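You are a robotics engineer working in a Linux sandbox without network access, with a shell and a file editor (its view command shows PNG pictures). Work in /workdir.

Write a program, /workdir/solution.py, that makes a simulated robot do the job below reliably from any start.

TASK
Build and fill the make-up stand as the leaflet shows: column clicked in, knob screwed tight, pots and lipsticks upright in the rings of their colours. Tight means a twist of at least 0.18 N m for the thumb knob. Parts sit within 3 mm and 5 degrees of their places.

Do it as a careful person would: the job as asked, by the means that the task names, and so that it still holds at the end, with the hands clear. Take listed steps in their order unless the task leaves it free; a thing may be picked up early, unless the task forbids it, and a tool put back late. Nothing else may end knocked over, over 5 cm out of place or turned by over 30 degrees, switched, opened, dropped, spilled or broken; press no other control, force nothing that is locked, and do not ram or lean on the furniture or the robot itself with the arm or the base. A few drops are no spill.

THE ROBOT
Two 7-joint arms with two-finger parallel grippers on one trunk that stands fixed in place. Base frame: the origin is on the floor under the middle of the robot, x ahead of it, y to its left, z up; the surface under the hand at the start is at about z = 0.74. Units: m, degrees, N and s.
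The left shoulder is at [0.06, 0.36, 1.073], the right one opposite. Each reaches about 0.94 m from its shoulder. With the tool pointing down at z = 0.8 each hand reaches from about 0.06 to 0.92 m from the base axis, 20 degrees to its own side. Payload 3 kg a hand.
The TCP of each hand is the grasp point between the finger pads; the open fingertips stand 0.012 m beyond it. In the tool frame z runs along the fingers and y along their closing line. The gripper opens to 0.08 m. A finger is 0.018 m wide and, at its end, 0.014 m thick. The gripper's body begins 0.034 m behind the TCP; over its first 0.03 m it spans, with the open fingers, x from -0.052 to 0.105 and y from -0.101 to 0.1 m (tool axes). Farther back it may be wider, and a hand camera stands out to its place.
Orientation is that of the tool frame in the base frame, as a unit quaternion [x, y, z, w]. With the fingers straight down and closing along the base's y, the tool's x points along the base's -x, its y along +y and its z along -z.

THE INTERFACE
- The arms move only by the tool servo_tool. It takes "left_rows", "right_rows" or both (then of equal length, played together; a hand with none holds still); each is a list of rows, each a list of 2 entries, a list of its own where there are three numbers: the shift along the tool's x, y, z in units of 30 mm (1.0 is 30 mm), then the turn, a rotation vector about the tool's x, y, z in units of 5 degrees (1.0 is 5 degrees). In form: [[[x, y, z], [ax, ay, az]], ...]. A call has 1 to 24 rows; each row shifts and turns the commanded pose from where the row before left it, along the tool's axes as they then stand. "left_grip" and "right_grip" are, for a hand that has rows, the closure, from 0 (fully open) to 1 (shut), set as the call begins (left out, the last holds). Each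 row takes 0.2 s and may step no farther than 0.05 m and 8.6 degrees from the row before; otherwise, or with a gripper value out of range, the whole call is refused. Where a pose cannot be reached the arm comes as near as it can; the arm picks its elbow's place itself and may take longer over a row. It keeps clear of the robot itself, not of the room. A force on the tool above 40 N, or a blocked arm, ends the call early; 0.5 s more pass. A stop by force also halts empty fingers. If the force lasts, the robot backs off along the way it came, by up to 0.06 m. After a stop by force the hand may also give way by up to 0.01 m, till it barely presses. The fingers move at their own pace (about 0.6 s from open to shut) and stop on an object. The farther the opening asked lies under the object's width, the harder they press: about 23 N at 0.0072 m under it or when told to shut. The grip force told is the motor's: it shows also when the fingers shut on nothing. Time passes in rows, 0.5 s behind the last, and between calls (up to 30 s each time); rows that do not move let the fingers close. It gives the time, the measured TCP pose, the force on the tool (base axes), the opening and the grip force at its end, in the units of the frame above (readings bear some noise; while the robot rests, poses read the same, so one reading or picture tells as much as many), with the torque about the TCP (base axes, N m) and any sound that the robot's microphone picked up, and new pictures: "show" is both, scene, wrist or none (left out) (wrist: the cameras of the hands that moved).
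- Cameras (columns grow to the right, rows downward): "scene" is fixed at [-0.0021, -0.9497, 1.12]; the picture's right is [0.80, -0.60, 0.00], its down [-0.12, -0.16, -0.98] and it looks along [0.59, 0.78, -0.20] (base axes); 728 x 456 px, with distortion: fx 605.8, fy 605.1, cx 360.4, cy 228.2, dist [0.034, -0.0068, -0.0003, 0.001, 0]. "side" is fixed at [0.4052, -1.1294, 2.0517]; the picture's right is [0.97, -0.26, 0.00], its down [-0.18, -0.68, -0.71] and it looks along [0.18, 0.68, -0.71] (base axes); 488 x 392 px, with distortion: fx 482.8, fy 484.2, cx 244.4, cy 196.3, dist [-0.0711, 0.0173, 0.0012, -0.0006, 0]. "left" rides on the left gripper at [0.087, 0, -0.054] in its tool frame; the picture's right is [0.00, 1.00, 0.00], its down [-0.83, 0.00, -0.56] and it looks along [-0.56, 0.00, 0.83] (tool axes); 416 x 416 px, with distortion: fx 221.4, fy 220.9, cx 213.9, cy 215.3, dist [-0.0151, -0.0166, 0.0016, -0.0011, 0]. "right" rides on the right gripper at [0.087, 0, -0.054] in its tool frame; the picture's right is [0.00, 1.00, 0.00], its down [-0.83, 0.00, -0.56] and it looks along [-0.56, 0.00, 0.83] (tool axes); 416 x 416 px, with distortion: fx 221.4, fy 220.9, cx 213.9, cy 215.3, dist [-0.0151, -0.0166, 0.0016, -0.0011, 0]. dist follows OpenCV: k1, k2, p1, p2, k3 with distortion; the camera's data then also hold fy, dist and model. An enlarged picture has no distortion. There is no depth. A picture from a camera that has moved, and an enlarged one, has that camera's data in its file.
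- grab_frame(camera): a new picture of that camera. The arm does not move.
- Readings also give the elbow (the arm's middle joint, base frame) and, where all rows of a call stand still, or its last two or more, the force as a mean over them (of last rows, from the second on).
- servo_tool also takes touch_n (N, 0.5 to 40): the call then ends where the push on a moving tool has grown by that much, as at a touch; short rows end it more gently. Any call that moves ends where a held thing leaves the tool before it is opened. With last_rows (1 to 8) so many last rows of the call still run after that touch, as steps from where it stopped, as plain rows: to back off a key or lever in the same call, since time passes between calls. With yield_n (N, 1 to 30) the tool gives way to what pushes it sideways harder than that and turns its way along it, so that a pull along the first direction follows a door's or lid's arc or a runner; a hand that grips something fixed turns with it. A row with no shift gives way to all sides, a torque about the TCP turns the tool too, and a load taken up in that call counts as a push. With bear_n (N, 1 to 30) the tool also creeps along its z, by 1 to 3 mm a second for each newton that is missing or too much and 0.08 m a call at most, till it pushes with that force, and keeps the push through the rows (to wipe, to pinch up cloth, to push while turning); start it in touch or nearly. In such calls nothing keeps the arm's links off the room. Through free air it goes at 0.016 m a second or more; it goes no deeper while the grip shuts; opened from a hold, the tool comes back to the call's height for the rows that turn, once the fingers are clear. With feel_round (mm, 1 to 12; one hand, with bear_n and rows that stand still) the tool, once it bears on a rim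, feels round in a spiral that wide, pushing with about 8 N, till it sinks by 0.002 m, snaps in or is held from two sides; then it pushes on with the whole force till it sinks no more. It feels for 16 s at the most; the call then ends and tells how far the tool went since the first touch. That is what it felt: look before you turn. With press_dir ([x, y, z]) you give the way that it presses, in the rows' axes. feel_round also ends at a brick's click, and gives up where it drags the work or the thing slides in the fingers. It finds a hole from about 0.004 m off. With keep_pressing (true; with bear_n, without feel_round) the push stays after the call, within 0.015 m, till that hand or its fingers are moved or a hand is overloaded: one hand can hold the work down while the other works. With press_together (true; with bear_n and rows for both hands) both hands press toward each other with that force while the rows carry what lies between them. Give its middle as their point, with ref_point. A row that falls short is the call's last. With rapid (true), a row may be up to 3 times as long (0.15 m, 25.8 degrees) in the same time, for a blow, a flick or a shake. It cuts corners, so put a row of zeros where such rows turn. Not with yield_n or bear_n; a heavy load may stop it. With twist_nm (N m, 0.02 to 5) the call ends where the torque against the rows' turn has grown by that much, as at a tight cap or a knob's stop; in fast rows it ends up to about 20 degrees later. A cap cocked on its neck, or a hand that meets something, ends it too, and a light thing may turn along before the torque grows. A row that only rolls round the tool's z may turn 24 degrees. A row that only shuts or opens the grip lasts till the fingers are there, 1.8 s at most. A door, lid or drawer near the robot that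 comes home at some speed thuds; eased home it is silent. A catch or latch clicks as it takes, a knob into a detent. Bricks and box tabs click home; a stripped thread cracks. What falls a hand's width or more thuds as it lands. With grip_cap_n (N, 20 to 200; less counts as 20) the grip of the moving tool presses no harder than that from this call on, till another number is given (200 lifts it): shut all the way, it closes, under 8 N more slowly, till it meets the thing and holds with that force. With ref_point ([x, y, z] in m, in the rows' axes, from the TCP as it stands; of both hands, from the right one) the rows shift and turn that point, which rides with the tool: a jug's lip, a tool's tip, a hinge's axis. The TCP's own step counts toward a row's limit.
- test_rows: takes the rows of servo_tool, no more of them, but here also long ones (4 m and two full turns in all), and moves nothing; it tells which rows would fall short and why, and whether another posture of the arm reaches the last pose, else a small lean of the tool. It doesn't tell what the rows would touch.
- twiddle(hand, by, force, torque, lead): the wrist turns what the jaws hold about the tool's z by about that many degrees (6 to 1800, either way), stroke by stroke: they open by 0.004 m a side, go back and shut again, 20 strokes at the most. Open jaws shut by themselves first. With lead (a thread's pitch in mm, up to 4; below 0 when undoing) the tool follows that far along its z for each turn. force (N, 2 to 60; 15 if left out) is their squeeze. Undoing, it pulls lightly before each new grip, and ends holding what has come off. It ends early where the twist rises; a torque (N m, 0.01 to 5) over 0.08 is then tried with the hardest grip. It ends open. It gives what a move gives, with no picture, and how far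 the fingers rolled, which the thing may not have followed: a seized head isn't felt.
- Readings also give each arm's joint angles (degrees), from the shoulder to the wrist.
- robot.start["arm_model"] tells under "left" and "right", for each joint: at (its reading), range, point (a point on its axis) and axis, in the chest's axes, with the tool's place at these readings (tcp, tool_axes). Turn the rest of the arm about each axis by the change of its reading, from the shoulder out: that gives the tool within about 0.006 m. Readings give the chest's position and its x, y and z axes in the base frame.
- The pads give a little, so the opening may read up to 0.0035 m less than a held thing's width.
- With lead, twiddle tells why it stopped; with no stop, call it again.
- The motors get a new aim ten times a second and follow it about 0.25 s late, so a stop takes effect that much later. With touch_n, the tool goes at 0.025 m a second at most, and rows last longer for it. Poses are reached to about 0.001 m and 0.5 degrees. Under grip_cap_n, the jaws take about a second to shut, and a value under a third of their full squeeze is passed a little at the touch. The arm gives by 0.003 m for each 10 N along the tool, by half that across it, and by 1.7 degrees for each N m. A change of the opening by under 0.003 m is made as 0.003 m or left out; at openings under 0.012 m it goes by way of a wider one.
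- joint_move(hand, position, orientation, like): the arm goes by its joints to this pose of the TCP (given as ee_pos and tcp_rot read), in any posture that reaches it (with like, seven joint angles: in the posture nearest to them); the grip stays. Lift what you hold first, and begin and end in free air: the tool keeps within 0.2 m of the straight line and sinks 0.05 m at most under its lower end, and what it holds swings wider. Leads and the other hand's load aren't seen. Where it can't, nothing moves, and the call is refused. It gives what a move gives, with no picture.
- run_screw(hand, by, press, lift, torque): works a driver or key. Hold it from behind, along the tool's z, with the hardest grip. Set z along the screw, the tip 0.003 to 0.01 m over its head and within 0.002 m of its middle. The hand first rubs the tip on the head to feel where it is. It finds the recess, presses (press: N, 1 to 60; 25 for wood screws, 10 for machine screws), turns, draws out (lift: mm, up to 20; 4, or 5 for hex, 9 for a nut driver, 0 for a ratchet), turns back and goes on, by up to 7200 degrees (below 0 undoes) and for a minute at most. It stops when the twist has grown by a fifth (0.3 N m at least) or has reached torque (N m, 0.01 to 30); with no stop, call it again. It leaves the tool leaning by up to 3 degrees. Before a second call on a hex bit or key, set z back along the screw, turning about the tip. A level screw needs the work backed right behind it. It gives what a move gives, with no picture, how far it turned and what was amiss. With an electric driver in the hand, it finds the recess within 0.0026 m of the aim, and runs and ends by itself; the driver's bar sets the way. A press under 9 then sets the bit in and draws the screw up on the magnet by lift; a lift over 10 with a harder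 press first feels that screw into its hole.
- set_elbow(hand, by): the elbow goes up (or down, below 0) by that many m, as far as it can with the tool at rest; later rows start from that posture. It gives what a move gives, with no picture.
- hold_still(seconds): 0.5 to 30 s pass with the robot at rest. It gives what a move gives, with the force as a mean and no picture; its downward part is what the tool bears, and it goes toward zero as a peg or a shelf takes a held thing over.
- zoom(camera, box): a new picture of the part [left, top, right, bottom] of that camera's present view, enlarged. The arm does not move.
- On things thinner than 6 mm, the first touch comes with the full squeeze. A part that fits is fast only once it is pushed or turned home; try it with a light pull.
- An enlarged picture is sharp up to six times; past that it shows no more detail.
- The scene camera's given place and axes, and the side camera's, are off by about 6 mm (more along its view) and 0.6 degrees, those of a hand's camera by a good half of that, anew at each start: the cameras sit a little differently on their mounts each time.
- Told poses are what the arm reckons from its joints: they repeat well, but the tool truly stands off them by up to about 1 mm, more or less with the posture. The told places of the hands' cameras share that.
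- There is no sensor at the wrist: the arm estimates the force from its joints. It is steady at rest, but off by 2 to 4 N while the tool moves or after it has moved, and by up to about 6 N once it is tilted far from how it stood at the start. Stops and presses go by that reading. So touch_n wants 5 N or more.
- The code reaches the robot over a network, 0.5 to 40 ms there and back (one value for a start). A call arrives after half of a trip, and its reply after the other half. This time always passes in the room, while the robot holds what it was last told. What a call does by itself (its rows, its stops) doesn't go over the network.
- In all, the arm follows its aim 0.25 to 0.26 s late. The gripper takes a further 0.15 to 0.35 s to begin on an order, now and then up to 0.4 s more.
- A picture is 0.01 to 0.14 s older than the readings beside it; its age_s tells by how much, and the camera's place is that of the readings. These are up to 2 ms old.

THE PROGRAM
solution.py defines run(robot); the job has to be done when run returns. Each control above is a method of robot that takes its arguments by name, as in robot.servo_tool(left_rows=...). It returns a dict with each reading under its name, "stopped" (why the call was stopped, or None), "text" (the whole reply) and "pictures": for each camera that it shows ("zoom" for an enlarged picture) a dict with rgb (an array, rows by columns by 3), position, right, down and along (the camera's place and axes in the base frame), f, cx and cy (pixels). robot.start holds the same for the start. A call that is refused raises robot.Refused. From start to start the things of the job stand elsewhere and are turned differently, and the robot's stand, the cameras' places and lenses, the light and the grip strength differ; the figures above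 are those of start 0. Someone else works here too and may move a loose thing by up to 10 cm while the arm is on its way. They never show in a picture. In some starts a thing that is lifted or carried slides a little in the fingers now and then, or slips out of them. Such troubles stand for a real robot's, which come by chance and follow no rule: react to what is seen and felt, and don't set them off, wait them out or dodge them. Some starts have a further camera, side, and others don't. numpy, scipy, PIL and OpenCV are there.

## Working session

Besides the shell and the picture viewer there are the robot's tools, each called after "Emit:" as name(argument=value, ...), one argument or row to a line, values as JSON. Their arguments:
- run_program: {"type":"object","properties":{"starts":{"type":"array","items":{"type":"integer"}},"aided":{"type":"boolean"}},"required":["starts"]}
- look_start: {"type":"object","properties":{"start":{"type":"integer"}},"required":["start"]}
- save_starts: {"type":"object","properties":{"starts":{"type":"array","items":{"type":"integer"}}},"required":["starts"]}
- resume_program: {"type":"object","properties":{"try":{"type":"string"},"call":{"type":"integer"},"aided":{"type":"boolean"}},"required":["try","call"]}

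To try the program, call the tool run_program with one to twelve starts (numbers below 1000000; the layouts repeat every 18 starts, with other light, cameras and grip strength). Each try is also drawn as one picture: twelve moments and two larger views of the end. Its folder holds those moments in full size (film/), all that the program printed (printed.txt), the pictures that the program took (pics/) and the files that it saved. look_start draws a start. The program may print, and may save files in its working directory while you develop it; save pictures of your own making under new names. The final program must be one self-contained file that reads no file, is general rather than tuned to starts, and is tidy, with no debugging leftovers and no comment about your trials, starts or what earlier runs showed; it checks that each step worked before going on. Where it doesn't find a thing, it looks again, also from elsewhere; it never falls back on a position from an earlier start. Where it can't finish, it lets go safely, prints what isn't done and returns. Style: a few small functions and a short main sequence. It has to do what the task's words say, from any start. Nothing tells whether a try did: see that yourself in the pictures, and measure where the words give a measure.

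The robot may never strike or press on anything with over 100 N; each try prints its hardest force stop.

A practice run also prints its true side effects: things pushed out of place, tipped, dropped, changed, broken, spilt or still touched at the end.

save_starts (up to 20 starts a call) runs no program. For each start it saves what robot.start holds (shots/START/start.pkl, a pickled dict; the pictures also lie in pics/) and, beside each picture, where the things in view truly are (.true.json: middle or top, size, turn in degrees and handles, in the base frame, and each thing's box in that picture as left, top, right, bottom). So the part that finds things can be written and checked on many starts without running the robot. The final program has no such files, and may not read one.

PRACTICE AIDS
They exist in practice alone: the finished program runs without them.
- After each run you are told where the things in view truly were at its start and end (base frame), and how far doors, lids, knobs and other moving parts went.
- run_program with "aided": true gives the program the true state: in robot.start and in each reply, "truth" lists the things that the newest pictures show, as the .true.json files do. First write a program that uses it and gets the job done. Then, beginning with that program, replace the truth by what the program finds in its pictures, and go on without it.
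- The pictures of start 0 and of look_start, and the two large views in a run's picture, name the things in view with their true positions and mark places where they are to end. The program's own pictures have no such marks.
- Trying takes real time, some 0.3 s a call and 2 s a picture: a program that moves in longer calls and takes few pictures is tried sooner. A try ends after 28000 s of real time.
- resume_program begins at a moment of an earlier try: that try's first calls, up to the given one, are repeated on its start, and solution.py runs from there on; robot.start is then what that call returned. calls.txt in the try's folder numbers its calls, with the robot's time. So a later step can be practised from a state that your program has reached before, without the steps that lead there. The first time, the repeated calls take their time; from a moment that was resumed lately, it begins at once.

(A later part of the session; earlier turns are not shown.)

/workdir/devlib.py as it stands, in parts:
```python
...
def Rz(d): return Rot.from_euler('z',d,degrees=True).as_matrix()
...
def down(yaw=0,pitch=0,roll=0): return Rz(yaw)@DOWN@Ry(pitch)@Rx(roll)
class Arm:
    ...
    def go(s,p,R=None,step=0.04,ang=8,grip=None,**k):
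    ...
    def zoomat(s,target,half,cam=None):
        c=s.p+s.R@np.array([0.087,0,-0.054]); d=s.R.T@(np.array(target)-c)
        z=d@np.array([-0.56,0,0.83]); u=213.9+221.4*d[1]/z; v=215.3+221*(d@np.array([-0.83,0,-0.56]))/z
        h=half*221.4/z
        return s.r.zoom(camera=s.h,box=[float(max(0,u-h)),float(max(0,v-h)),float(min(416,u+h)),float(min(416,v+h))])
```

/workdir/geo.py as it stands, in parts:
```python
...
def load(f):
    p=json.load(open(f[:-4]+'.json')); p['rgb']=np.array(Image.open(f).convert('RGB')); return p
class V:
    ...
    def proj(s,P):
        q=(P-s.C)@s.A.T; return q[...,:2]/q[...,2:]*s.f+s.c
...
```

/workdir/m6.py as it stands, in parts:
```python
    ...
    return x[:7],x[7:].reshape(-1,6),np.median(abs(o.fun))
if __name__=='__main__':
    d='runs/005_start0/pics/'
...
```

Emit:
run_program(
  starts=[9,10,11,12,13,14,15,16,17],
)

```text
start 9: the program ran to its end; ended at 13 s after 14 calls; force stops 0; side effects: none; picture: runs/007_start9/film.png
truly, at the start (base frame, m): stand base middle [0.697, 0.163, 0.759], turned -104.0 degrees; pink balm pot middle [0.574, -0.075, 0.758], turned 147.0 degrees; green balm pot middle [0.834, 0.006, 0.758], turned -18.0 degrees; pink balm pot middle [0.832, -0.235, 0.765], turned -74.0 degrees; green balm pot middle [0.744, -0.175, 0.765], turned 104.0 degrees; bamboo divider middle [0.662, 0.537, 0.782], turned 0.0 degrees; bamboo divider middle [0.662, 0.479, 0.782], turned 0.0 degrees; bamboo divider middle [0.662, 0.421, 0.782], turned 0.0 degrees; bamboo divider middle [0.662, 0.363, 0.782], turned 0.0 degrees; upper deck middle [0.798, 0.498, 0.762], turned -90.0 degrees; red-cased lipstick middle [0.583, -0.179, 0.776], turned 154.0 degrees; purple-cased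 lipstick middle [0.65, -0.09, 0.783], turned -90.0 degrees; orange-cased lipstick middle [0.585, -0.259, 0.776], turned -54.0 degrees; red-cased lipstick middle [0.711, -0.255, 0.783], turned 49.0 degrees; purple-cased lipstick middle [0.705, -0.09, 0.783], turned -90.0 degrees; orange-cased lipstick middle [0.747, -0.121, 0.783], turned -45.0 degrees
truly, at the end (base frame, m): stand base middle [0.697, 0.163, 0.759], turned -104.0 degrees; pink balm pot middle [0.574, -0.075, 0.758], turned 147.0 degrees; green balm pot middle [0.834, 0.006, 0.758], turned -18.0 degrees; pink balm pot middle [0.832, -0.235, 0.765], turned -74.0 degrees; green balm pot middle [0.744, -0.175, 0.765], turned 104.0 degrees; bamboo divider middle [0.662, 0.537, 0.782], turned 0.0 degrees; bamboo divider middle [0.662, 0.479, 0.782], turned 0.0 degrees; bamboo divider middle [0.662, 0.421, 0.782], turned 0.0 degrees; bamboo divider middle [0.662, 0.363, 0.782], turned 0.0 degrees; upper deck middle [0.798, 0.498, 0.762], turned -90.0 degrees; red-cased lipstick middle [0.583, -0.179, 0.776], turned 154.0 degrees; purple-cased lipstick middle [0.65, -0.09, 0.783], turned -90.0 degrees; orange-cased lipstick middle [0.585, -0.259, 0.776], turned -54.0 degrees; red-cased lipstick middle [0.711, -0.255, 0.783], turned 49.0 degrees; purple-cased lipstick middle [0.705, -0.09, 0.783], turned -90.0 degrees; orange-cased lipstick middle [0.747, -0.121, 0.783], turned -45.0 degrees

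start 10: the program ran to its end; ended at 13 s after 14 calls; force stops 0; side effects: none; picture: runs/007_start10/film.png
truly, at the start (base frame, m): stand base middle [0.759, 0.023, 0.759], turned 29.0 degrees; pink balm pot middle [0.812, -0.2, 0.765], turned -159.0 degrees; green balm pot middle [0.933, -0.169, 0.758], turned 113.0 degrees; pink balm pot middle [0.92, -0.338, 0.758], turned -131.0 degrees; green balm pot middle [0.806, -0.338, 0.765], turned 72.0 degrees; bamboo divider middle [0.623, 0.434, 0.782], turned 0.0 degrees; bamboo divider middle [0.623, 0.376, 0.782], turned 0.0 degrees; bamboo divider middle [0.623, 0.318, 0.782], turned 0.0 degrees; bamboo divider middle [0.624, 0.26, 0.782], turned 0.0 degrees; upper deck middle [0.759, 0.395, 0.762], turned -90.0 degrees; red-cased lipstick middle [0.672, -0.279, 0.783], turned 120.0 degrees; purple-cased lipstick middle [0.583, -0.34, 0.776], turned 70.0 degrees; orange-cased lipstick middle [0.732, -0.203, 0.783], turned -13.0 degrees; red-cased lipstick middle [0.646, -0.355, 0.783], turned 107.0 degrees; purple-cased lipstick middle [0.582, -0.183, 0.776], turned 39.0 degrees; orange-cased lipstick middle [0.742, -0.244, 0.783], turned 167.0 degrees
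truly, at the end (base frame, m): stand base middle [0.759, 0.023, 0.759], turned 29.0 degrees; pink balm pot middle [0.812, -0.2, 0.765], turned -159.0 degrees; green balm pot middle [0.933, -0.169, 0.758], turned 113.0 degrees; pink balm pot middle [0.92, -0.338, 0.758], turned -131.0 degrees; green balm pot middle [0.806, -0.338, 0.765], turned 72.0 degrees; bamboo divider middle [0.623, 0.434, 0.782], turned 0.0 degrees; bamboo divider middle [0.623, 0.376, 0.782], turned 0.0 degrees; bamboo divider middle [0.623, 0.318, 0.782], turned 0.0 degrees; bamboo divider middle [0.624, 0.26, 0.782], turned 0.0 degrees; upper deck middle [0.759, 0.395, 0.762], turned -90.0 degrees; red-cased lipstick middle [0.672, -0.279, 0.783], turned 120.0 degrees; purple-cased lipstick middle [0.583, -0.34, 0.776], turned 70.0 degrees; orange-cased lipstick middle [0.732, -0.203, 0.783], turned -13.0 degrees; red-cased lipstick middle [0.646, -0.355, 0.783], turned 107.0 degrees; purple-cased lipstick middle [0.582, -0.183, 0.776], turned 39.0 degrees; orange-cased lipstick middle [0.742, -0.244, 0.783], turned 167.0 degrees

start 11: the program ran to its end; ended at 13 s after 14 calls; force stops 0; side effects: none; picture: runs/007_start11/film.png
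truly, at the start (base frame, m): stand base middle [0.688, 0.123, 0.759], turned 100.0 degrees; pink balm pot middle [0.812, -0.09, 0.765], turned -171.0 degrees; green balm pot middle [0.927, -0.166, 0.758], turned 152.0 degrees; pink balm pot middle [0.928, -0.25, 0.758], turned -20.0 degrees; green balm pot middle [0.775, -0.188, 0.765], turned -51.0 degrees; bamboo divider middle [0.711, 0.562, 0.782], turned -1.0 degrees; bamboo divider middle [0.71, 0.504, 0.782], turned -1.0 degrees; bamboo divider middle [0.71, 0.446, 0.782], turned -1.0 degrees; bamboo divider middle [0.709, 0.388, 0.782], turned -1.0 degrees; upper deck middle [0.847, 0.521, 0.762], turned -91.0 degrees; red-cased lipstick middle [0.652, -0.254, 0.783], turned 113.0 degrees; purple-cased lipstick middle [0.579, -0.083, 0.776], turned 88.0 degrees; orange-cased lipstick middle [0.762, -0.078, 0.783], turned 112.0 degrees; red-cased lipstick middle [0.62, -0.206, 0.783], turned 100.0 degrees; purple-cased lipstick middle [0.715, -0.131, 0.783], turned -120.0 degrees; orange-cased lipstick middle [0.589, -0.25, 0.776], turned -61.0 degrees
truly, at the end (base frame, m): stand base middle [0.688, 0.123, 0.759], turned 100.0 degrees; pink balm pot middle [0.812, -0.09, 0.765], turned -171.0 degrees; green balm pot middle [0.927, -0.166, 0.758], turned 152.0 degrees; pink balm pot middle [0.928, -0.25, 0.758], turned -20.0 degrees; green balm pot middle [0.775, -0.188, 0.765], turned -51.0 degrees; bamboo divider middle [0.711, 0.562, 0.782], turned -1.0 degrees; bamboo divider middle [0.71, 0.504, 0.782], turned -1.0 degrees; bamboo divider middle [0.71, 0.446, 0.782], turned -1.0 degrees; bamboo divider middle [0.709, 0.388, 0.782], turned -1.0 degrees; upper deck middle [0.847, 0.521, 0.762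], turned -91.0 degrees; red-cased lipstick middle [0.652, -0.254, 0.783], turned 113.0 degrees; purple-cased lipstick middle [0.579, -0.083, 0.776], turned 88.0 degrees; orange-cased lipstick middle [0.762, -0.078, 0.783], turned 112.0 degrees; red-cased lipstick middle [0.62, -0.206, 0.783], turned 100.0 degrees; purple-cased lipstick middle [0.715, -0.131, 0.783], turned -120.0 degrees; orange-cased lipstick middle [0.589, -0.25, 0.776], turned -61.0 degrees

start 12: the program ran to its end; ended at 12 s after 14 calls; force stops 0; side effects: none; picture: runs/007_start12/film.png
truly, at the start (base frame, m): stand base middle [0.72, -0.04, 0.759], turned 66.0 degrees; pink balm pot middle [0.58, -0.252, 0.758], turned 69.0 degrees; green balm pot middle [0.936, -0.197, 0.758], turned 148.0 degrees; pink balm pot middle [0.801, -0.376, 0.765], turned 70.0 degrees; green balm pot middle [0.574, -0.326, 0.758], turned 72.0 degrees; bamboo divider middle [0.681, 0.411, 0.782], turned 3.0 degrees; bamboo divider middle [0.684, 0.353, 0.782], turned 3.0 degrees; bamboo divider middle [0.687, 0.295, 0.782], turned 3.0 degrees; bamboo divider middle [0.69, 0.238, 0.782], turned 3.0 degrees; upper deck middle [0.819, 0.38, 0.762], turned -87.0 degrees; red-cased lipstick middle [0.729, -0.318, 0.783], turned 151.0 degrees; purple-cased lipstick middle [0.65, -0.24, 0.783], turned -90.0 degrees; orange-cased lipstick middle [0.699, -0.28, 0.783], turned 5.0 degrees; red-cased lipstick middle [0.746, -0.357, 0.783], turned -56.0 degrees; purple-cased lipstick middle [0.587, -0.391, 0.776], turned -131.0 degrees; orange-cased lipstick middle [0.662, -0.275, 0.783], turned 10.0 degrees
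truly, at the end (base frame, m): stand base middle [0.72, -0.04, 0.759], turned 66.0 degrees; pink balm pot middle [0.58, -0.252, 0.758], turned 69.0 degrees; green balm pot middle [0.936, -0.197, 0.758], turned 148.0 degrees; pink balm pot middle [0.801, -0.376, 0.765], turned 70.0 degrees; green balm pot middle [0.574, -0.326, 0.758], turned 72.0 degrees; bamboo divider middle [0.681, 0.411, 0.782], turned 3.0 degrees; bamboo divider middle [0.684, 0.353, 0.782], turned 3.0 degrees; bamboo divider middle [0.687, 0.295, 0.782], turned 3.0 degrees; bamboo divider middle [0.69, 0.238, 0.782], turned 3.0 degrees; upper deck middle [0.819, 0.38, 0.762], turned -87.0 degrees; red-cased lipstick middle [0.729, -0.318, 0.783], turned 151.0 degrees; purple-cased lipstick middle [0.65, -0.24, 0.783], turned -90.0 degrees; orange-cased lipstick middle [0.699, -0.28, 0.783], turned 5.0 degrees; red-cased lipstick middle [0.746, -0.357, 0.783], turned -56.0 degrees; purple-cased lipstick middle [0.587, -0.391, 0.776], turned -131.0 degrees; orange-cased lipstick middle [0.662, -0.275, 0.783], turned 10.0 degrees

start 13: the program ran to its end; ended at 13 s after 14 calls; force stops 0; side effects: none; picture: runs/007_start13/film.png
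truly, at the start (base frame, m): stand base middle [0.738, 0.073, 0.759], turned 7.0 degrees; pink balm pot middle [0.798, -0.131, 0.765], turned -121.0 degrees; green balm pot middle [0.921, -0.242, 0.758], turned -67.0 degrees; pink balm pot middle [0.832, -0.285, 0.765], turned -74.0 degrees; green balm pot middle [0.775, -0.238, 0.765], turned -51.0 degrees; bamboo divider middle [0.651, 0.508, 0.782], turned -3.0 degrees; bamboo divider middle [0.648, 0.45, 0.782], turned -3.0 degrees; bamboo divider middle [0.645, 0.392, 0.782], turned -3.0 degrees; bamboo divider middle [0.642, 0.334, 0.782], turned -3.0 degrees; upper deck middle [0.785, 0.463, 0.762], turned -93.0 degrees; red-cased lipstick middle [0.897, -0.305, 0.776], turned -130.0 degrees; purple-cased lipstick middle [0.572, -0.211, 0.776], turned 95.0 degrees; orange-cased lipstick middle [0.685, -0.305, 0.783], turned -136.0 degrees; red-cased lipstick middle [0.65, -0.249, 0.783], turned -126.0 degrees; purple-cased lipstick middle [0.696, -0.249, 0.783], turned -169.0 degrees; orange-cased lipstick middle [0.657, -0.175, 0.783], turned 166.0 degrees
truly, at the end (base frame, m): stand base middle [0.738, 0.073, 0.759], turned 7.0 degrees; pink balm pot middle [0.798, -0.131, 0.765], turned -121.0 degrees; green balm pot middle [0.921, -0.242, 0.758], turned -67.0 degrees; pink balm pot middle [0.832, -0.285, 0.765], turned -74.0 degrees; green balm pot middle [0.775, -0.238, 0.765], turned -51.0 degrees; bamboo divider middle [0.651, 0.508, 0.782], turned -3.0 degrees; bamboo divider middle [0.648, 0.45, 0.782], turned -3.0 degrees; bamboo divider middle [0.645, 0.392, 0.782], turned -3.0 degrees; bamboo divider middle [0.642, 0.334, 0.782], turned -3.0 degrees; upper deck middle [0.785, 0.463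, 0.762], turned -93.0 degrees; red-cased lipstick middle [0.897, -0.305, 0.776], turned -130.0 degrees; purple-cased lipstick middle [0.572, -0.211, 0.776], turned 95.0 degrees; orange-cased lipstick middle [0.685, -0.305, 0.783], turned -136.0 degrees; red-cased lipstick middle [0.65, -0.249, 0.783], turned -126.0 degrees; purple-cased lipstick middle [0.696, -0.249, 0.783], turned -169.0 degrees; orange-cased lipstick middle [0.657, -0.175, 0.783], turned 166.0 degrees

start 14: the program ran to its end; ended at 15 s after 14 calls; force stops 0; side effects: none; picture: runs/007_start14/film.png
truly, at the start (base frame, m): stand base middle [0.703, 0.208, 0.759], turned 79.0 degrees; pink balm pot middle [0.738, -0.029, 0.765], turned -94.0 degrees; green balm pot middle [0.886, 0.065, 0.758], turned -62.0 degrees; pink balm pot middle [0.761, -0.168, 0.765], turned 130.0 degrees; green balm pot middle [0.81, -0.093, 0.765], turned 102.0 degrees; bamboo divider middle [0.693, 0.623, 0.782], turned -6.0 degrees; bamboo divider middle [0.687, 0.565, 0.782], turned -6.0 degrees; bamboo divider middle [0.682, 0.507, 0.782], turned -6.0 degrees; bamboo divider middle [0.676, 0.45, 0.782], turned -6.0 degrees; upper deck middle [0.825, 0.571, 0.762], turned -96.0 degrees; red-cased lipstick middle [0.923, -0.21, 0.776], turned 12.0 degrees; purple-cased lipstick middle [0.64, -0.206, 0.783], turned 168.0 degrees; orange-cased lipstick middle [0.724, -0.089, 0.783], turned 25.0 degrees; red-cased lipstick middle [0.585, -0.03, 0.776], turned -56.0 degrees; purple-cased lipstick middle [0.581, -0.174, 0.776], turned -21.0 degrees; orange-cased lipstick middle [0.679, -0.061, 0.783], turned 59.0 degrees
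truly, at the end (base frame, m): stand base middle [0.703, 0.208, 0.759], turned 79.0 degrees; pink balm pot middle [0.738, -0.029, 0.765], turned -94.0 degrees; green balm pot middle [0.886, 0.065, 0.758], turned -62.0 degrees; pink balm pot middle [0.761, -0.168, 0.765], turned 130.0 degrees; green balm pot middle [0.81, -0.093, 0.765], turned 102.0 degrees; bamboo divider middle [0.693, 0.623, 0.782], turned -6.0 degrees; bamboo divider middle [0.687, 0.565, 0.782], turned -6.0 degrees; bamboo divider middle [0.682, 0.507, 0.782], turned -6.0 degrees; bamboo divider middle [0.676, 0.45, 0.782], turned -6.0 degrees; upper deck middle [0.825, 0.571, 0.762], turned -96.0 degrees; red-cased lipstick middle [0.923, -0.21, 0.776], turned 12.0 degrees; purple-cased lipstick middle [0.64, -0.206, 0.783], turned 168.0 degrees; orange-cased lipstick middle [0.724, -0.089, 0.783], turned 25.0 degrees; red-cased lipstick middle [0.585, -0.03, 0.776], turned -56.0 degrees; purple-cased lipstick middle [0.581, -0.174, 0.776], turned -21.0 degrees; orange-cased lipstick middle [0.679, -0.061, 0.783], turned 59.0 degrees

start 15: the program ran to its end; ended at 14 s after 14 calls; force stops 0; side effects: none; picture: runs/007_start15/film.png
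truly, at the start (base frame, m): stand base middle [0.785, 0.071, 0.759], turned 45.0 degrees; pink balm pot middle [0.749, -0.116, 0.765], turned 36.0 degrees; green balm pot middle [0.927, -0.151, 0.758], turned 103.0 degrees; pink balm pot middle [0.832, -0.285, 0.765], turned -74.0 degrees; green balm pot middle [0.777, -0.218, 0.765], turned -12.0 degrees; bamboo divider middle [0.698, 0.512, 0.782], turned -18.0 degrees; bamboo divider middle [0.68, 0.457, 0.782], turned -18.0 degrees; bamboo divider middle [0.662, 0.402, 0.782], turned -18.0 degrees; bamboo divider middle [0.644, 0.347, 0.782], turned -18.0 degrees; upper deck middle [0.824, 0.427, 0.762], turned -83.0 degrees; red-cased lipstick middle [0.711, -0.255, 0.783], turned 10.0 degrees; purple-cased lipstick middle [0.582, -0.277, 0.776], turned -65.0 degrees; orange-cased lipstick middle [0.748, -0.314, 0.783], turned -133.0 degrees; red-cased lipstick middle [0.922, -0.304, 0.776], turned 15.0 degrees; purple-cased lipstick middle [0.654, -0.167, 0.783], turned 131.0 degrees; orange-cased lipstick middle [0.581, -0.227, 0.776], turned 157.0 degrees
truly, at the end (base frame, m): stand base middle [0.785, 0.071, 0.759], turned 45.0 degrees; pink balm pot middle [0.749, -0.116, 0.765], turned 36.0 degrees; green balm pot middle [0.927, -0.151, 0.758], turned 103.0 degrees; pink balm pot middle [0.832, -0.285, 0.765], turned -74.0 degrees; green balm pot middle [0.777, -0.218, 0.765], turned -12.0 degrees; bamboo divider middle [0.698, 0.512, 0.782], turned -18.0 degrees; bamboo divider middle [0.68, 0.457, 0.782], turned -18.0 degrees; bamboo divider middle [0.662, 0.402, 0.782], turned -18.0 degrees; bamboo divider middle [0.644, 0.347, 0.782], turned -18.0 degrees; upper deck middle [0.824, 0.427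, 0.762], turned -83.0 degrees; red-cased lipstick middle [0.711, -0.255, 0.783], turned 10.0 degrees; purple-cased lipstick middle [0.582, -0.277, 0.776], turned -65.0 degrees; orange-cased lipstick middle [0.748, -0.314, 0.783], turned -133.0 degrees; red-cased lipstick middle [0.922, -0.304, 0.776], turned 15.0 degrees; purple-cased lipstick middle [0.654, -0.167, 0.783], turned 131.0 degrees; orange-cased lipstick middle [0.581, -0.227, 0.776], turned 157.0 degrees

start 16: the program ran to its end; ended at 12 s after 14 calls; force stops 0; side effects: none; picture: runs/007_start16/film.png
truly, at the start (base frame, m): stand base middle [0.796, 0.011, 0.759], turned -7.0 degrees; pink balm pot middle [0.741, -0.21, 0.765], turned 141.0 degrees; green balm pot middle [0.845, -0.256, 0.765], turned 140.0 degrees; pink balm pot middle [0.832, -0.335, 0.765], turned -74.0 degrees; green balm pot middle [0.767, -0.341, 0.765], turned 174.0 degrees; bamboo divider middle [0.687, 0.458, 0.782], turned 12.0 degrees; bamboo divider middle [0.7, 0.402, 0.782], turned 12.0 degrees; bamboo divider middle [0.712, 0.345, 0.782], turned 12.0 degrees; bamboo divider middle [0.724, 0.288, 0.782], turned 12.0 degrees; upper deck middle [0.829, 0.449, 0.762], turned -78.0 degrees; red-cased lipstick middle [0.66, -0.231, 0.783], turned -22.0 degrees; purple-cased lipstick middle [0.573, -0.337, 0.776], turned -132.0 degrees; orange-cased lipstick middle [0.641, -0.169, 0.783], turned 7.0 degrees; red-cased lipstick middle [0.896, -0.34, 0.776], turned 60.0 degrees; purple-cased lipstick middle [0.644, -0.361, 0.783], turned 139.0 degrees; orange-cased lipstick middle [0.619, -0.272, 0.783], turned -93.0 degrees
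truly, at the end (base frame, m): stand base middle [0.796, 0.011, 0.759], turned -7.0 degrees; pink balm pot middle [0.741, -0.21, 0.765], turned 141.0 degrees; green balm pot middle [0.845, -0.256, 0.765], turned 140.0 degrees; pink balm pot middle [0.832, -0.335, 0.765], turned -74.0 degrees; green balm pot middle [0.767, -0.341, 0.765], turned 174.0 degrees; bamboo divider middle [0.687, 0.458, 0.782], turned 12.0 degrees; bamboo divider middle [0.7, 0.402, 0.782], turned 12.0 degrees; bamboo divider middle [0.712, 0.345, 0.782], turned 12.0 degrees; bamboo divider middle [0.724, 0.288, 0.782], turned 12.0 degrees; upper deck middle [0.829, 0.449, 0.762], turned -78.0 degrees; red-cased lipstick middle [0.66, -0.231, 0.783], turned -22.0 degrees; purple-cased lipstick middle [0.573, -0.337, 0.776], turned -132.0 degrees; orange-cased lipstick middle [0.641, -0.169, 0.783], turned 7.0 degrees; red-cased lipstick middle [0.896, -0.34, 0.776], turned 60.0 degrees; purple-cased lipstick middle [0.644, -0.361, 0.783], turned 139.0 degrees; orange-cased lipstick middle [0.619, -0.272, 0.783], turned -93.0 degrees

start 17: the program ran to its end; ended at 13 s after 14 calls; force stops 0; side effects: none; picture: runs/007_start17/film.png
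truly, at the start (base frame, m): stand base middle [0.705, 0.072, 0.759], turned -117.0 degrees; pink balm pot middle [0.78, -0.135, 0.765], turned -120.0 degrees; green balm pot middle [0.896, -0.061, 0.758], turned -56.0 degrees; pink balm pot middle [0.896, -0.305, 0.758], turned 125.0 degrees; green balm pot middle [0.824, -0.202, 0.765], turned 91.0 degrees; bamboo divider middle [0.683, 0.518, 0.782], turned 5.0 degrees; bamboo divider middle [0.688, 0.46, 0.782], turned 5.0 degrees; bamboo divider middle [0.693, 0.402, 0.782], turned 5.0 degrees; bamboo divider middle [0.698, 0.344, 0.782], turned 5.0 degrees; upper deck middle [0.822, 0.49, 0.762], turned -85.0 degrees; red-cased lipstick middle [0.773, -0.2, 0.783], turned 156.0 degrees; purple-cased lipstick middle [0.801, -0.31, 0.783], turned 148.0 degrees; orange-cased lipstick middle [0.626, -0.278, 0.783], turned -175.0 degrees; red-cased lipstick middle [0.58, -0.297, 0.776], turned -121.0 degrees; purple-cased lipstick middle [0.635, -0.181, 0.783], turned -125.0 degrees; orange-cased lipstick middle [0.571, -0.152, 0.776], turned 41.0 degrees
truly, at the end (base frame, m): stand base middle [0.705, 0.072, 0.759], turned -117.0 degrees; pink balm pot middle [0.78, -0.135, 0.765], turned -120.0 degrees; green balm pot middle [0.896, -0.061, 0.758], turned -56.0 degrees; pink balm pot middle [0.896, -0.305, 0.758], turned 125.0 degrees; green balm pot middle [0.824, -0.202, 0.765], turned 91.0 degrees; bamboo divider middle [0.683, 0.518, 0.782], turned 5.0 degrees; bamboo divider middle [0.688, 0.46, 0.782], turned 5.0 degrees; bamboo divider middle [0.693, 0.402, 0.782], turned 5.0 degrees; bamboo divider middle [0.698, 0.344, 0.782], turned 5.0 degrees; upper deck middle [0.822, 0.49, 0.762], turned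 -85.0 degrees; red-cased lipstick middle [0.773, -0.2, 0.783], turned 156.0 degrees; purple-cased lipstick middle [0.801, -0.31, 0.783], turned 148.0 degrees; orange-cased lipstick middle [0.626, -0.278, 0.783], turned -175.0 degrees; red-cased lipstick middle [0.58, -0.297, 0.776], turned -121.0 degrees; purple-cased lipstick middle [0.635, -0.181, 0.783], turned -125.0 degrees; orange-cased lipstick middle [0.571, -0.152, 0.776], turned 41.0 degrees
```

```bash
cd /workdir && cat > ortho.py <<'EOF'
from geo import *
import pickle,sys
def logof(s): return pickle.load(open(f'runs/00{6 if s<9 else 7}_start{s}/log.pkl','rb'))
if __name__=='__main__':
  ims=[]
  for s in range(18):
    L=[p for p in logof(s) if p['tag']=='survey' and p['hand']=='left'][:2]
    xs=np.arange(1.02,.50,-.0013); ys=np.arange(.62,-.10,-.0013)
    X,Y=np.meshgrid(xs,ys,indexing='ij'); P=np.stack([X,Y,np.full_like(X,.757)],-1)
    out=np.zeros(X.shape+(3,),np.uint8)
    for p,sel in zip(L,(Y>.33,Y<=.33)):
        v=V(p); uv=v.proj(P); im=cv2.remap(v.rgb,uv[...,0].astype('f4'),uv[...,1].astype('f4'),cv2.INTER_LINEAR); out[sel]=im[sel]
    for sy in (.36,-.36):
        d=np.hypot(X-.06,Y-sy); out[abs(d-.8)<.0007]=(0,255,255)
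    cv2.putText(out,str(s),(5,20),0,.7,(255,255,0),2); ims.append(out)
  for k in (0,1): Image.fromarray(np.vstack([np.hstack(ims[9*k+i:9*k+i+3]) for i in (0,3,6)])).save(f'v/o{k}.png')
EOF
python3 ortho.py
```

```text
(no output)
```

View /workdir/v/o0.png

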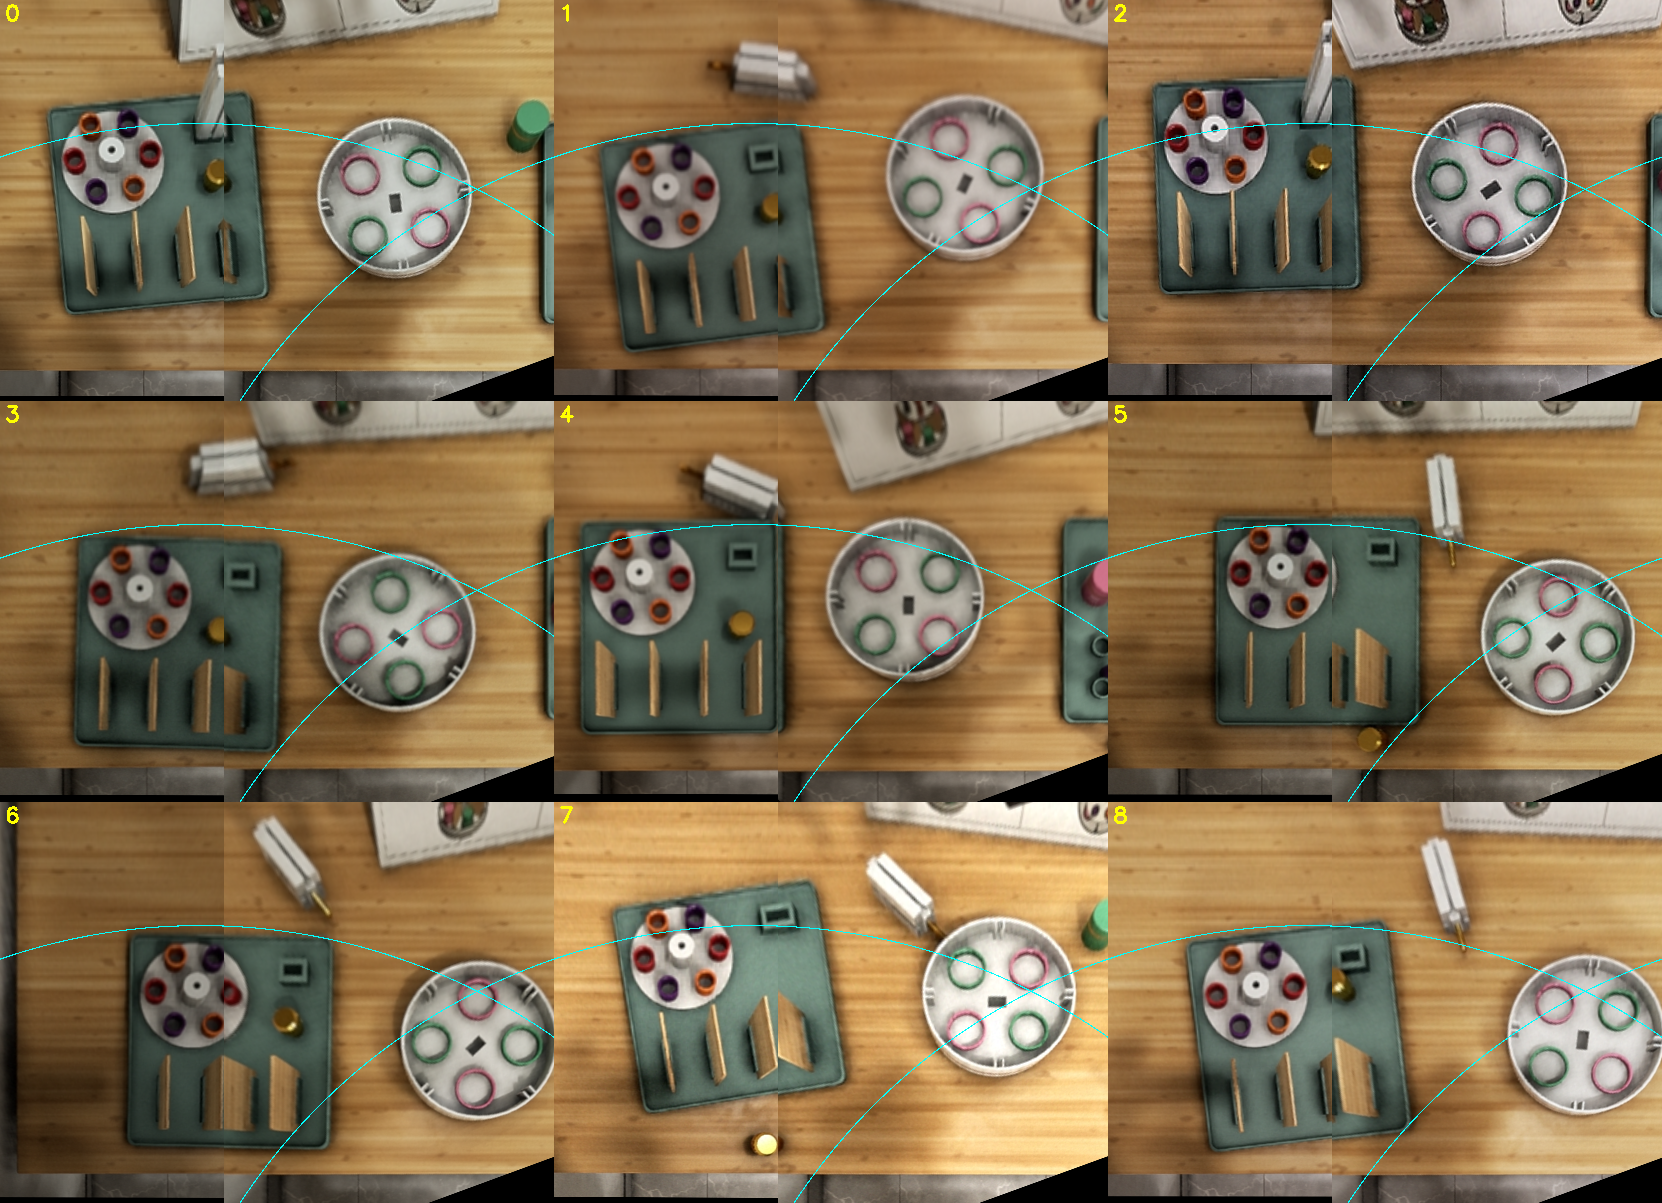

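View /workdir/v/o1.png

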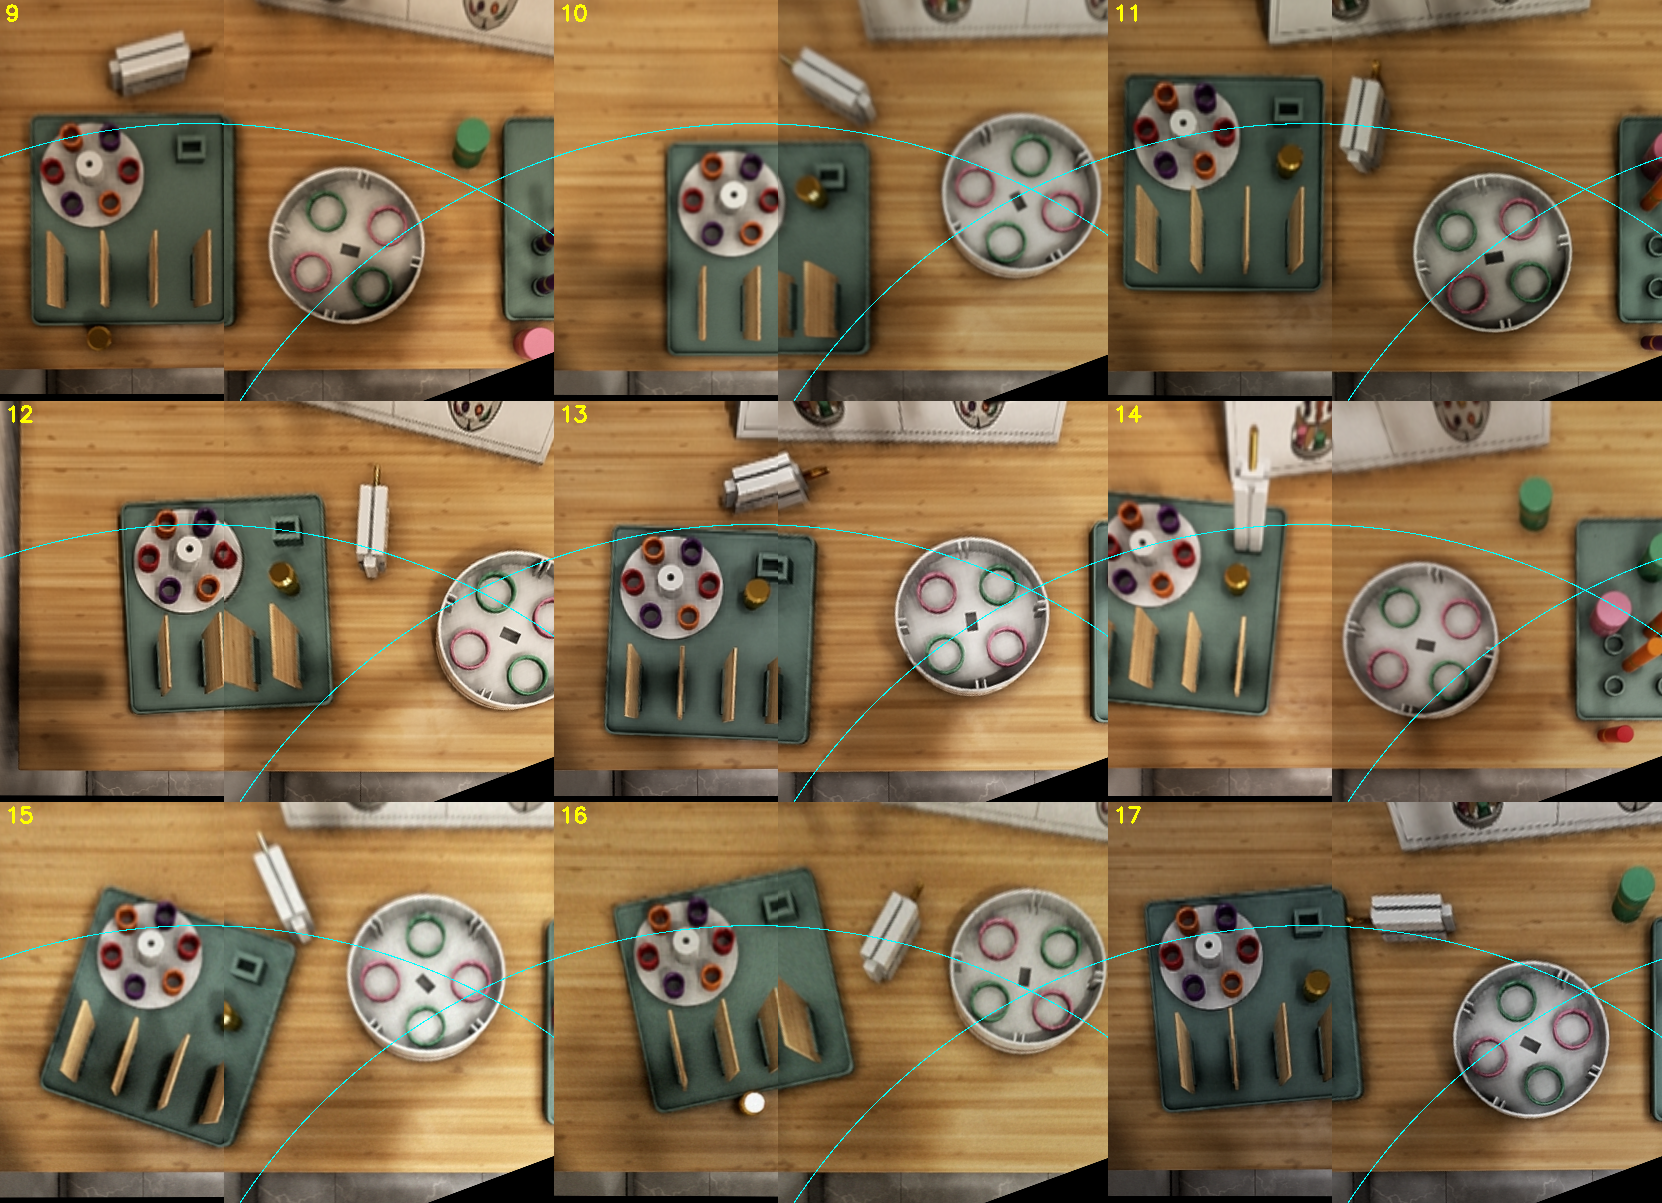

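```bash
cd /workdir && cat > solution.py <<'EOF'
import sys; sys.path.insert(0,'/workdir')
from devlib import *
def T(r,n): return [t for t in r['truth'] if n in t['name']]
def run(robot):
    L=Arm(robot,'left'); Rr=Arm(robot,'right'); L.verbose=Rr.verbose=True
    B=T(robot.start,'base')[0]; c=np.array(B['centre'])
    Rr.go([0.5,-0.4,1.1],down(0))
    a=np.radians(B['yaw']+135); u=np.array([np.cos(a),np.sin(a),0]); p=c+u*0.094; yaw=B['yaw']+135-90
    p[2]=.86; L.go(p,down(yaw),grip=0.75); p[2]=.780; L.go(p,step=.02,touch_n=8)
    L.go(p,grip=1,show='wrist'); r=L.go(p+[0,0,.001]); 
    for k in range(3):
        r=L.go(L.p+[-.02,0,0],step=.005,show='scene'); print(T(r,'base'),r['left_wrist_torque'])
    c=c+[-.06,0,0]; q=L.p.copy()
    for k in range(1,5):
        r=L.go(c*[1,1,0]+Rz(10*k)@(q-c*[1,1,0]),down(yaw+10*k),step=.005,ang=3,show='scene'); print(T(r,'base'),r['left_wrist_torque'])
    r=L.go(L.p+[-.06,0,0],step=.005,show='scene'); print(T(r,'base'),r['left_wrist_torque'])
    r=L.go(L.p+[0,0,.01],step=.002,show='scene'); print(T(r,'base'),r['left_wrist_torque']); robot.zoom(camera='scene',box=[300,200,560,380])
    r=L.go(L.p-[0,0,.01],step=.002)
    L.go(L.p,grip=.75); L.go(L.p+[0,0,.15])
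    # black block seen from behind
    L.go([.6,.1,1.0],down(90)); Rr.go([.6,-.25,1.0],down(90,-50)); Rr.zoomat([.6,.1,1.04],.12)
    L.go([.6,.1,1.0],down(-90),ang=8); Rr.zoomat([.6,.1,1.04],.12)
EOF
```

```text
(no output)
```

Emit:
run_program(
  starts=[0],
  aided=true,
)

```text
start 0: the program ran to its end; ended at 38 s after 23 calls; force stops 0; side effects: none; picture: runs/008_start0/film.png
truly, at the start (base frame, m): stand base middle [0.762, 0.107, 0.759], turned -173.0 degrees; pink balm pot middle [0.772, -0.184, 0.765], turned -20.0 degrees; green balm pot middle [0.861, -0.066, 0.758], turned 52.0 degrees; pink balm pot middle [0.928, -0.285, 0.758], turned -140.0 degrees; green balm pot middle [0.759, -0.305, 0.765], turned 122.0 degrees; bamboo divider middle [0.681, 0.499, 0.782], turned 5.0 degrees; bamboo divider middle [0.687, 0.442, 0.782], turned 5.0 degrees; bamboo divider middle [0.692, 0.384, 0.782], turned 5.0 degrees; bamboo divider middle [0.698, 0.326, 0.782], turned 5.0 degrees; upper deck middle [0.82, 0.473, 0.762], turned -85.0 degrees; red-cased lipstick middle [0.713, -0.176, 0.783], turned -159.0 degrees; purple-cased lipstick middle [0.582, -0.174, 0.776], turned -23.0 degrees; orange-cased lipstick middle [0.772, -0.122, 0.783], turned 71.0 degrees; red-cased lipstick middle [0.585, -0.225, 0.776], turned -112.0 degrees; purple-cased lipstick middle [0.574, -0.135, 0.776], turned -162.0 degrees; orange-cased lipstick middle [0.824, -0.237, 0.783], turned -19.0 degrees
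truly, at the end (base frame, m): stand base middle [0.762, 0.107, 0.759], turned -173.0 degrees; pink balm pot middle [0.772, -0.184, 0.765], turned -20.0 degrees; green balm pot middle [0.861, -0.066, 0.758], turned 52.0 degrees; pink balm pot middle [0.928, -0.285, 0.758], turned -140.0 degrees; green balm pot middle [0.759, -0.305, 0.765], turned 122.0 degrees; bamboo divider middle [0.681, 0.499, 0.782], turned 5.0 degrees; bamboo divider middle [0.687, 0.442, 0.782], turned 5.0 degrees; bamboo divider middle [0.692, 0.384, 0.782], turned 5.0 degrees; bamboo divider middle [0.698, 0.326, 0.782], turned 5.0 degrees; upper deck middle [0.82, 0.473, 0.762], turned -85.0 degrees; red-cased lipstick middle [0.713, -0.176, 0.783], turned -159.0 degrees; purple-cased lipstick middle [0.582, -0.174, 0.776], turned -23.0 degrees; orange-cased lipstick middle [0.772, -0.122, 0.783], turned 71.0 degrees; red-cased lipstick middle [0.585, -0.225, 0.776], turned -112.0 degrees; purple-cased lipstick middle [0.574, -0.135, 0.776], turned -162.0 degrees; orange-cased lipstick middle [0.824, -0.237, 0.783], turned -19.0 degrees
14.2 err [-0.  -0.1  0.1] [-0.1  -0.06 -0.31] F [ 0.6 -0.9 -0.2] w 0.0 q [17.5, 52.0, 6.2, 71.7, -5.8, 56.5, -93.8] None
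[{'name': 'stand base', 'centre': [0.762, 0.107, 0.759], 'size': [0.191, 0.191, 0.038], 'yaw': -173.0, 'tilt': 0, 'foot_top_z': [0.74, 0.778]}] [0.11, -0.08, -0.04]
left t 15.6 err [-0.6 -0.4  0.1] [0.19 0.13 0.02] F [-0.9  0.3 -0.9] w 0.0 q [18.0, 52.0, 4.4, 71.4, -4.2, 56.9, -84.9] None
[{'name': 'stand base', 'centre': [0.762, 0.107, 0.759], 'size': [0.191, 0.191, 0.038], 'yaw': -173.0, 'tilt': 0, 'foot_top_z': [0.74, 0.778]}] [-0.04, -0.22, 0.05]
left t 16.9 err [ 0.8 -0.3 -0.1] [ 0.01  0.16 -0.03] F [0.6 0.7 0.1] w 0.0 q [18.2, 51.8, 2.7, 71.8, -2.5, 56.7, -76.6] None
[{'name': 'stand base', 'centre': [0.762, 0.107, 0.759], 'size': [0.191, 0.191, 0.038], 'yaw': -173.0, 'tilt': 0, 'foot_top_z': [0.74, 0.778]}] [-0.15, -0.12, 0.03]
left t 18.2 err [-0.7  1.3  0.3] [-0.24 -0.09  0.43] F [ 0.5 -0.3 -0.3] w 0.0 q [18.5, 50.2, 1.1, 74.7, -0.8, 54.9, -68.0] None
[{'name': 'stand base', 'centre': [0.762, 0.107, 0.759], 'size': [0.191, 0.191, 0.038], 'yaw': -173.0, 'tilt': 0, 'foot_top_z': [0.74, 0.778]}] [0.04, -0.16, -0.02]
left t 21.4 err [ 0.4 -0.3 -0.3] [ 0.08 -0.08 -0.16] F [ 1.3 -0.4 -0.4] w 0.0 q [19.5, 39.8, 1.6, 93.6, -1.3, 46.5, -66.1] None
[{'name': 'stand base', 'centre': [0.762, 0.107, 0.759], 'size': [0.191, 0.191, 0.038], 'yaw': -173.0, 'tilt': 0, 'foot_top_z': [0.74, 0.778]}] [0.17, 0.01, 0.02]
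left t 23.1 err [ 0.  -0.2  0. ] [-0.08  0.08 -0.  ] F [ 0.3 -0.2  0.4] w 0.0 q [19.4, 38.8, 1.7, 93.5, -1.3, 47.5, -66.1] None
[{'name': 'stand base', 'centre': [0.762, 0.107, 0.759], 'size': [0.191, 0.191, 0.038], 'yaw': -173.0, 'tilt': 0, 'foot_top_z': [0.74, 0.778]}] [0.09, -0.05, -0.14]
left t 24.9 err [-0.1  0.1 -0.2] [0. 0. 0.] F [0.9 0.4 0. ] w 0.0 q [19.4, 39.8, 1.7, 93.5, -1.4, 46.6, -66.1] None
left t 26.0 err [ 0.   0.  -0.1] [0. 0. 0.] F [0.9 0.4 0.1] w 0.02 q [19.4, 39.8, 1.7, 93.5, -1.4, 46.6, -66.1] None
left t 27.3 err [-0.4 -0.5 -0.1] [0. 0. 0.] F [ 0.4 -0.4  0.1] w 0.02 q [18.6, 28.3, 2.8, 89.0, -1.4, 62.6, -66.0] None
left t 32.4 err [ 0.8 -0.4  1. ] [ 0.32 -0.16  0.32] F [ 0.5  1.  -0.5] w 0.02 q [44.0, 13.7, -19.3, 112.3, 5.1, 54.9, 112.6] None
right t 35.5 err [-0.3  0.6 -0.4] [-0.24 -0.03  0.25] F [-0.6 -1.6 -1.1] w 0.08 q [18.8, 9.8, -21.5, 123.3, 59.9, 67.9, -127.4] None
left t 38.5 err [ 0.5  0.4 -1. ] [  -0.31    0.31 -134.05] F [-0.3  0.6 -0.5] w 0.02 q [89.0, 92.1, -107.6, 106.1, 86.9, 107.7, 118.6] None
```

```bash
cd /workdir && sed -i "s/c=np.array(B\['centre'\])/c=np.array(B['centre']); B['yaw']=7/; s/L.verbose=Rr.verbose=True/pass/; s/print(T(r,'base'),r\['left_wrist_torque'\])/print([(t['centre'],t['yaw'],t['tilt']) for t in T(r,'base')],L.p,L.F,L.w,r['left_wrist_torque'],r['stopped'])/" solution.py && python3 - <<'EOF'
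s=open('/workdir/solution.py').read()
s=s[:s.index("    # black")]+"    L.go([.6,.1,1.0],down(0)); L.go([.6,.1,1.0],down(-90)); Rr.go([.6,-.25,1.0],down(90,-50)); Rr.zoomat([.6,.1,1.04],.12)\n"
open('/workdir/solution.py','w').write(s)
EOF
```

```text
(no output)
```

Emit:
run_program(
  starts=[0],
  aided=true,
)

```text
start 0: the program ran to its end; ended at 38 s after 22 calls; force stops 0; side effects: none; picture: runs/009_start0/film.png
truly, at the start (base frame, m): stand base middle [0.762, 0.107, 0.759], turned -173.0 degrees; pink balm pot middle [0.772, -0.184, 0.765], turned -20.0 degrees; green balm pot middle [0.861, -0.066, 0.758], turned 52.0 degrees; pink balm pot middle [0.928, -0.285, 0.758], turned -140.0 degrees; green balm pot middle [0.759, -0.305, 0.765], turned 122.0 degrees; bamboo divider middle [0.681, 0.499, 0.782], turned 5.0 degrees; bamboo divider middle [0.687, 0.442, 0.782], turned 5.0 degrees; bamboo divider middle [0.692, 0.384, 0.782], turned 5.0 degrees; bamboo divider middle [0.698, 0.326, 0.782], turned 5.0 degrees; upper deck middle [0.82, 0.473, 0.762], turned -85.0 degrees; red-cased lipstick middle [0.713, -0.176, 0.783], turned -159.0 degrees; purple-cased lipstick middle [0.582, -0.174, 0.776], turned -23.0 degrees; orange-cased lipstick middle [0.772, -0.122, 0.783], turned 71.0 degrees; red-cased lipstick middle [0.585, -0.225, 0.776], turned -112.0 degrees; purple-cased lipstick middle [0.574, -0.135, 0.776], turned -162.0 degrees; orange-cased lipstick middle [0.824, -0.237, 0.783], turned -19.0 degrees
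truly, at the end (base frame, m): stand base middle [0.642, 0.109, 0.759], turned -132.0 degrees; pink balm pot middle [0.772, -0.184, 0.765], turned -20.0 degrees; green balm pot middle [0.861, -0.066, 0.758], turned 52.0 degrees; pink balm pot middle [0.928, -0.285, 0.758], turned -140.0 degrees; green balm pot middle [0.759, -0.305, 0.765], turned 122.0 degrees; bamboo divider middle [0.681, 0.499, 0.782], turned 5.0 degrees; bamboo divider middle [0.687, 0.442, 0.782], turned 5.0 degrees; bamboo divider middle [0.692, 0.384, 0.782], turned 5.0 degrees; bamboo divider middle [0.698, 0.326, 0.782], turned 5.0 degrees; upper deck middle [0.82, 0.473, 0.762], turned -85.0 degrees; red-cased lipstick middle [0.713, -0.176, 0.783], turned -159.0 degrees; purple-cased lipstick middle [0.582, -0.174, 0.776], turned -23.0 degrees; orange-cased lipstick middle [0.772, -0.122, 0.783], turned 71.0 degrees; red-cased lipstick middle [0.585, -0.225, 0.776], turned -112.0 degrees; purple-cased lipstick middle [0.574, -0.135, 0.776], turned -162.0 degrees; orange-cased lipstick middle [0.824, -0.237, 0.783], turned -19.0 degrees
[([0.743, 0.107, 0.759], -173.0, 0)] [0.6688 0.1647 0.7805] [ 2.4  0.3 -0.1] 0.0029 [0.14, -0.13, 0.23] None
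[([0.723, 0.108, 0.759], -173.0, 0)] [0.6488 0.1652 0.7805] [ 2.5 -0.1 -1.9] 0.0029 [0.12, -0.1, 0.22] None
[([0.703, 0.108, 0.759], -173.0, 0)] [0.6285 0.1655 0.7808] [ 3.   0.6 -0.5] 0.0029 [0.14, -0.17, 0.16] None
[([0.7, 0.105, 0.759], -164.0, 0)] [0.6184 0.1508 0.7807] [-2. -1. -1.] 0.0029 [0.34, -0.14, -0.08] None
[([0.702, 0.107, 0.759], -154.0, 0)] [0.6132 0.1369 0.7806] [ 0.3 -1.6 -0.5] 0.0029 [-0.02, 0.15, -0.34] None
[([0.702, 0.108, 0.759], -143.0, 0)] [0.6089 0.121  0.7805] [ 0.1 -1.8 -0.5] 0.0029 [-0.03, 0.12, -0.4] None
[([0.703, 0.109, 0.759], -133.0, 0)] [0.6093 0.1057 0.7809] [-0.7 -0.6  0. ] 0.0029 [0.19, -0.06, -0.1] None
[([0.644, 0.11, 0.759], -132.0, 0)] [0.5504 0.1054 0.7819] [ 2.   1.6 -0.5] 0.0029 [0.04, 0.03, -0.02] None
[([0.642, 0.109, 0.763], -132.0, 3)] [0.5492 0.105  0.7908] [ 1.7 -0.3 -4.4] 0.0029 [0.15, 0.15, -0.19] None
```

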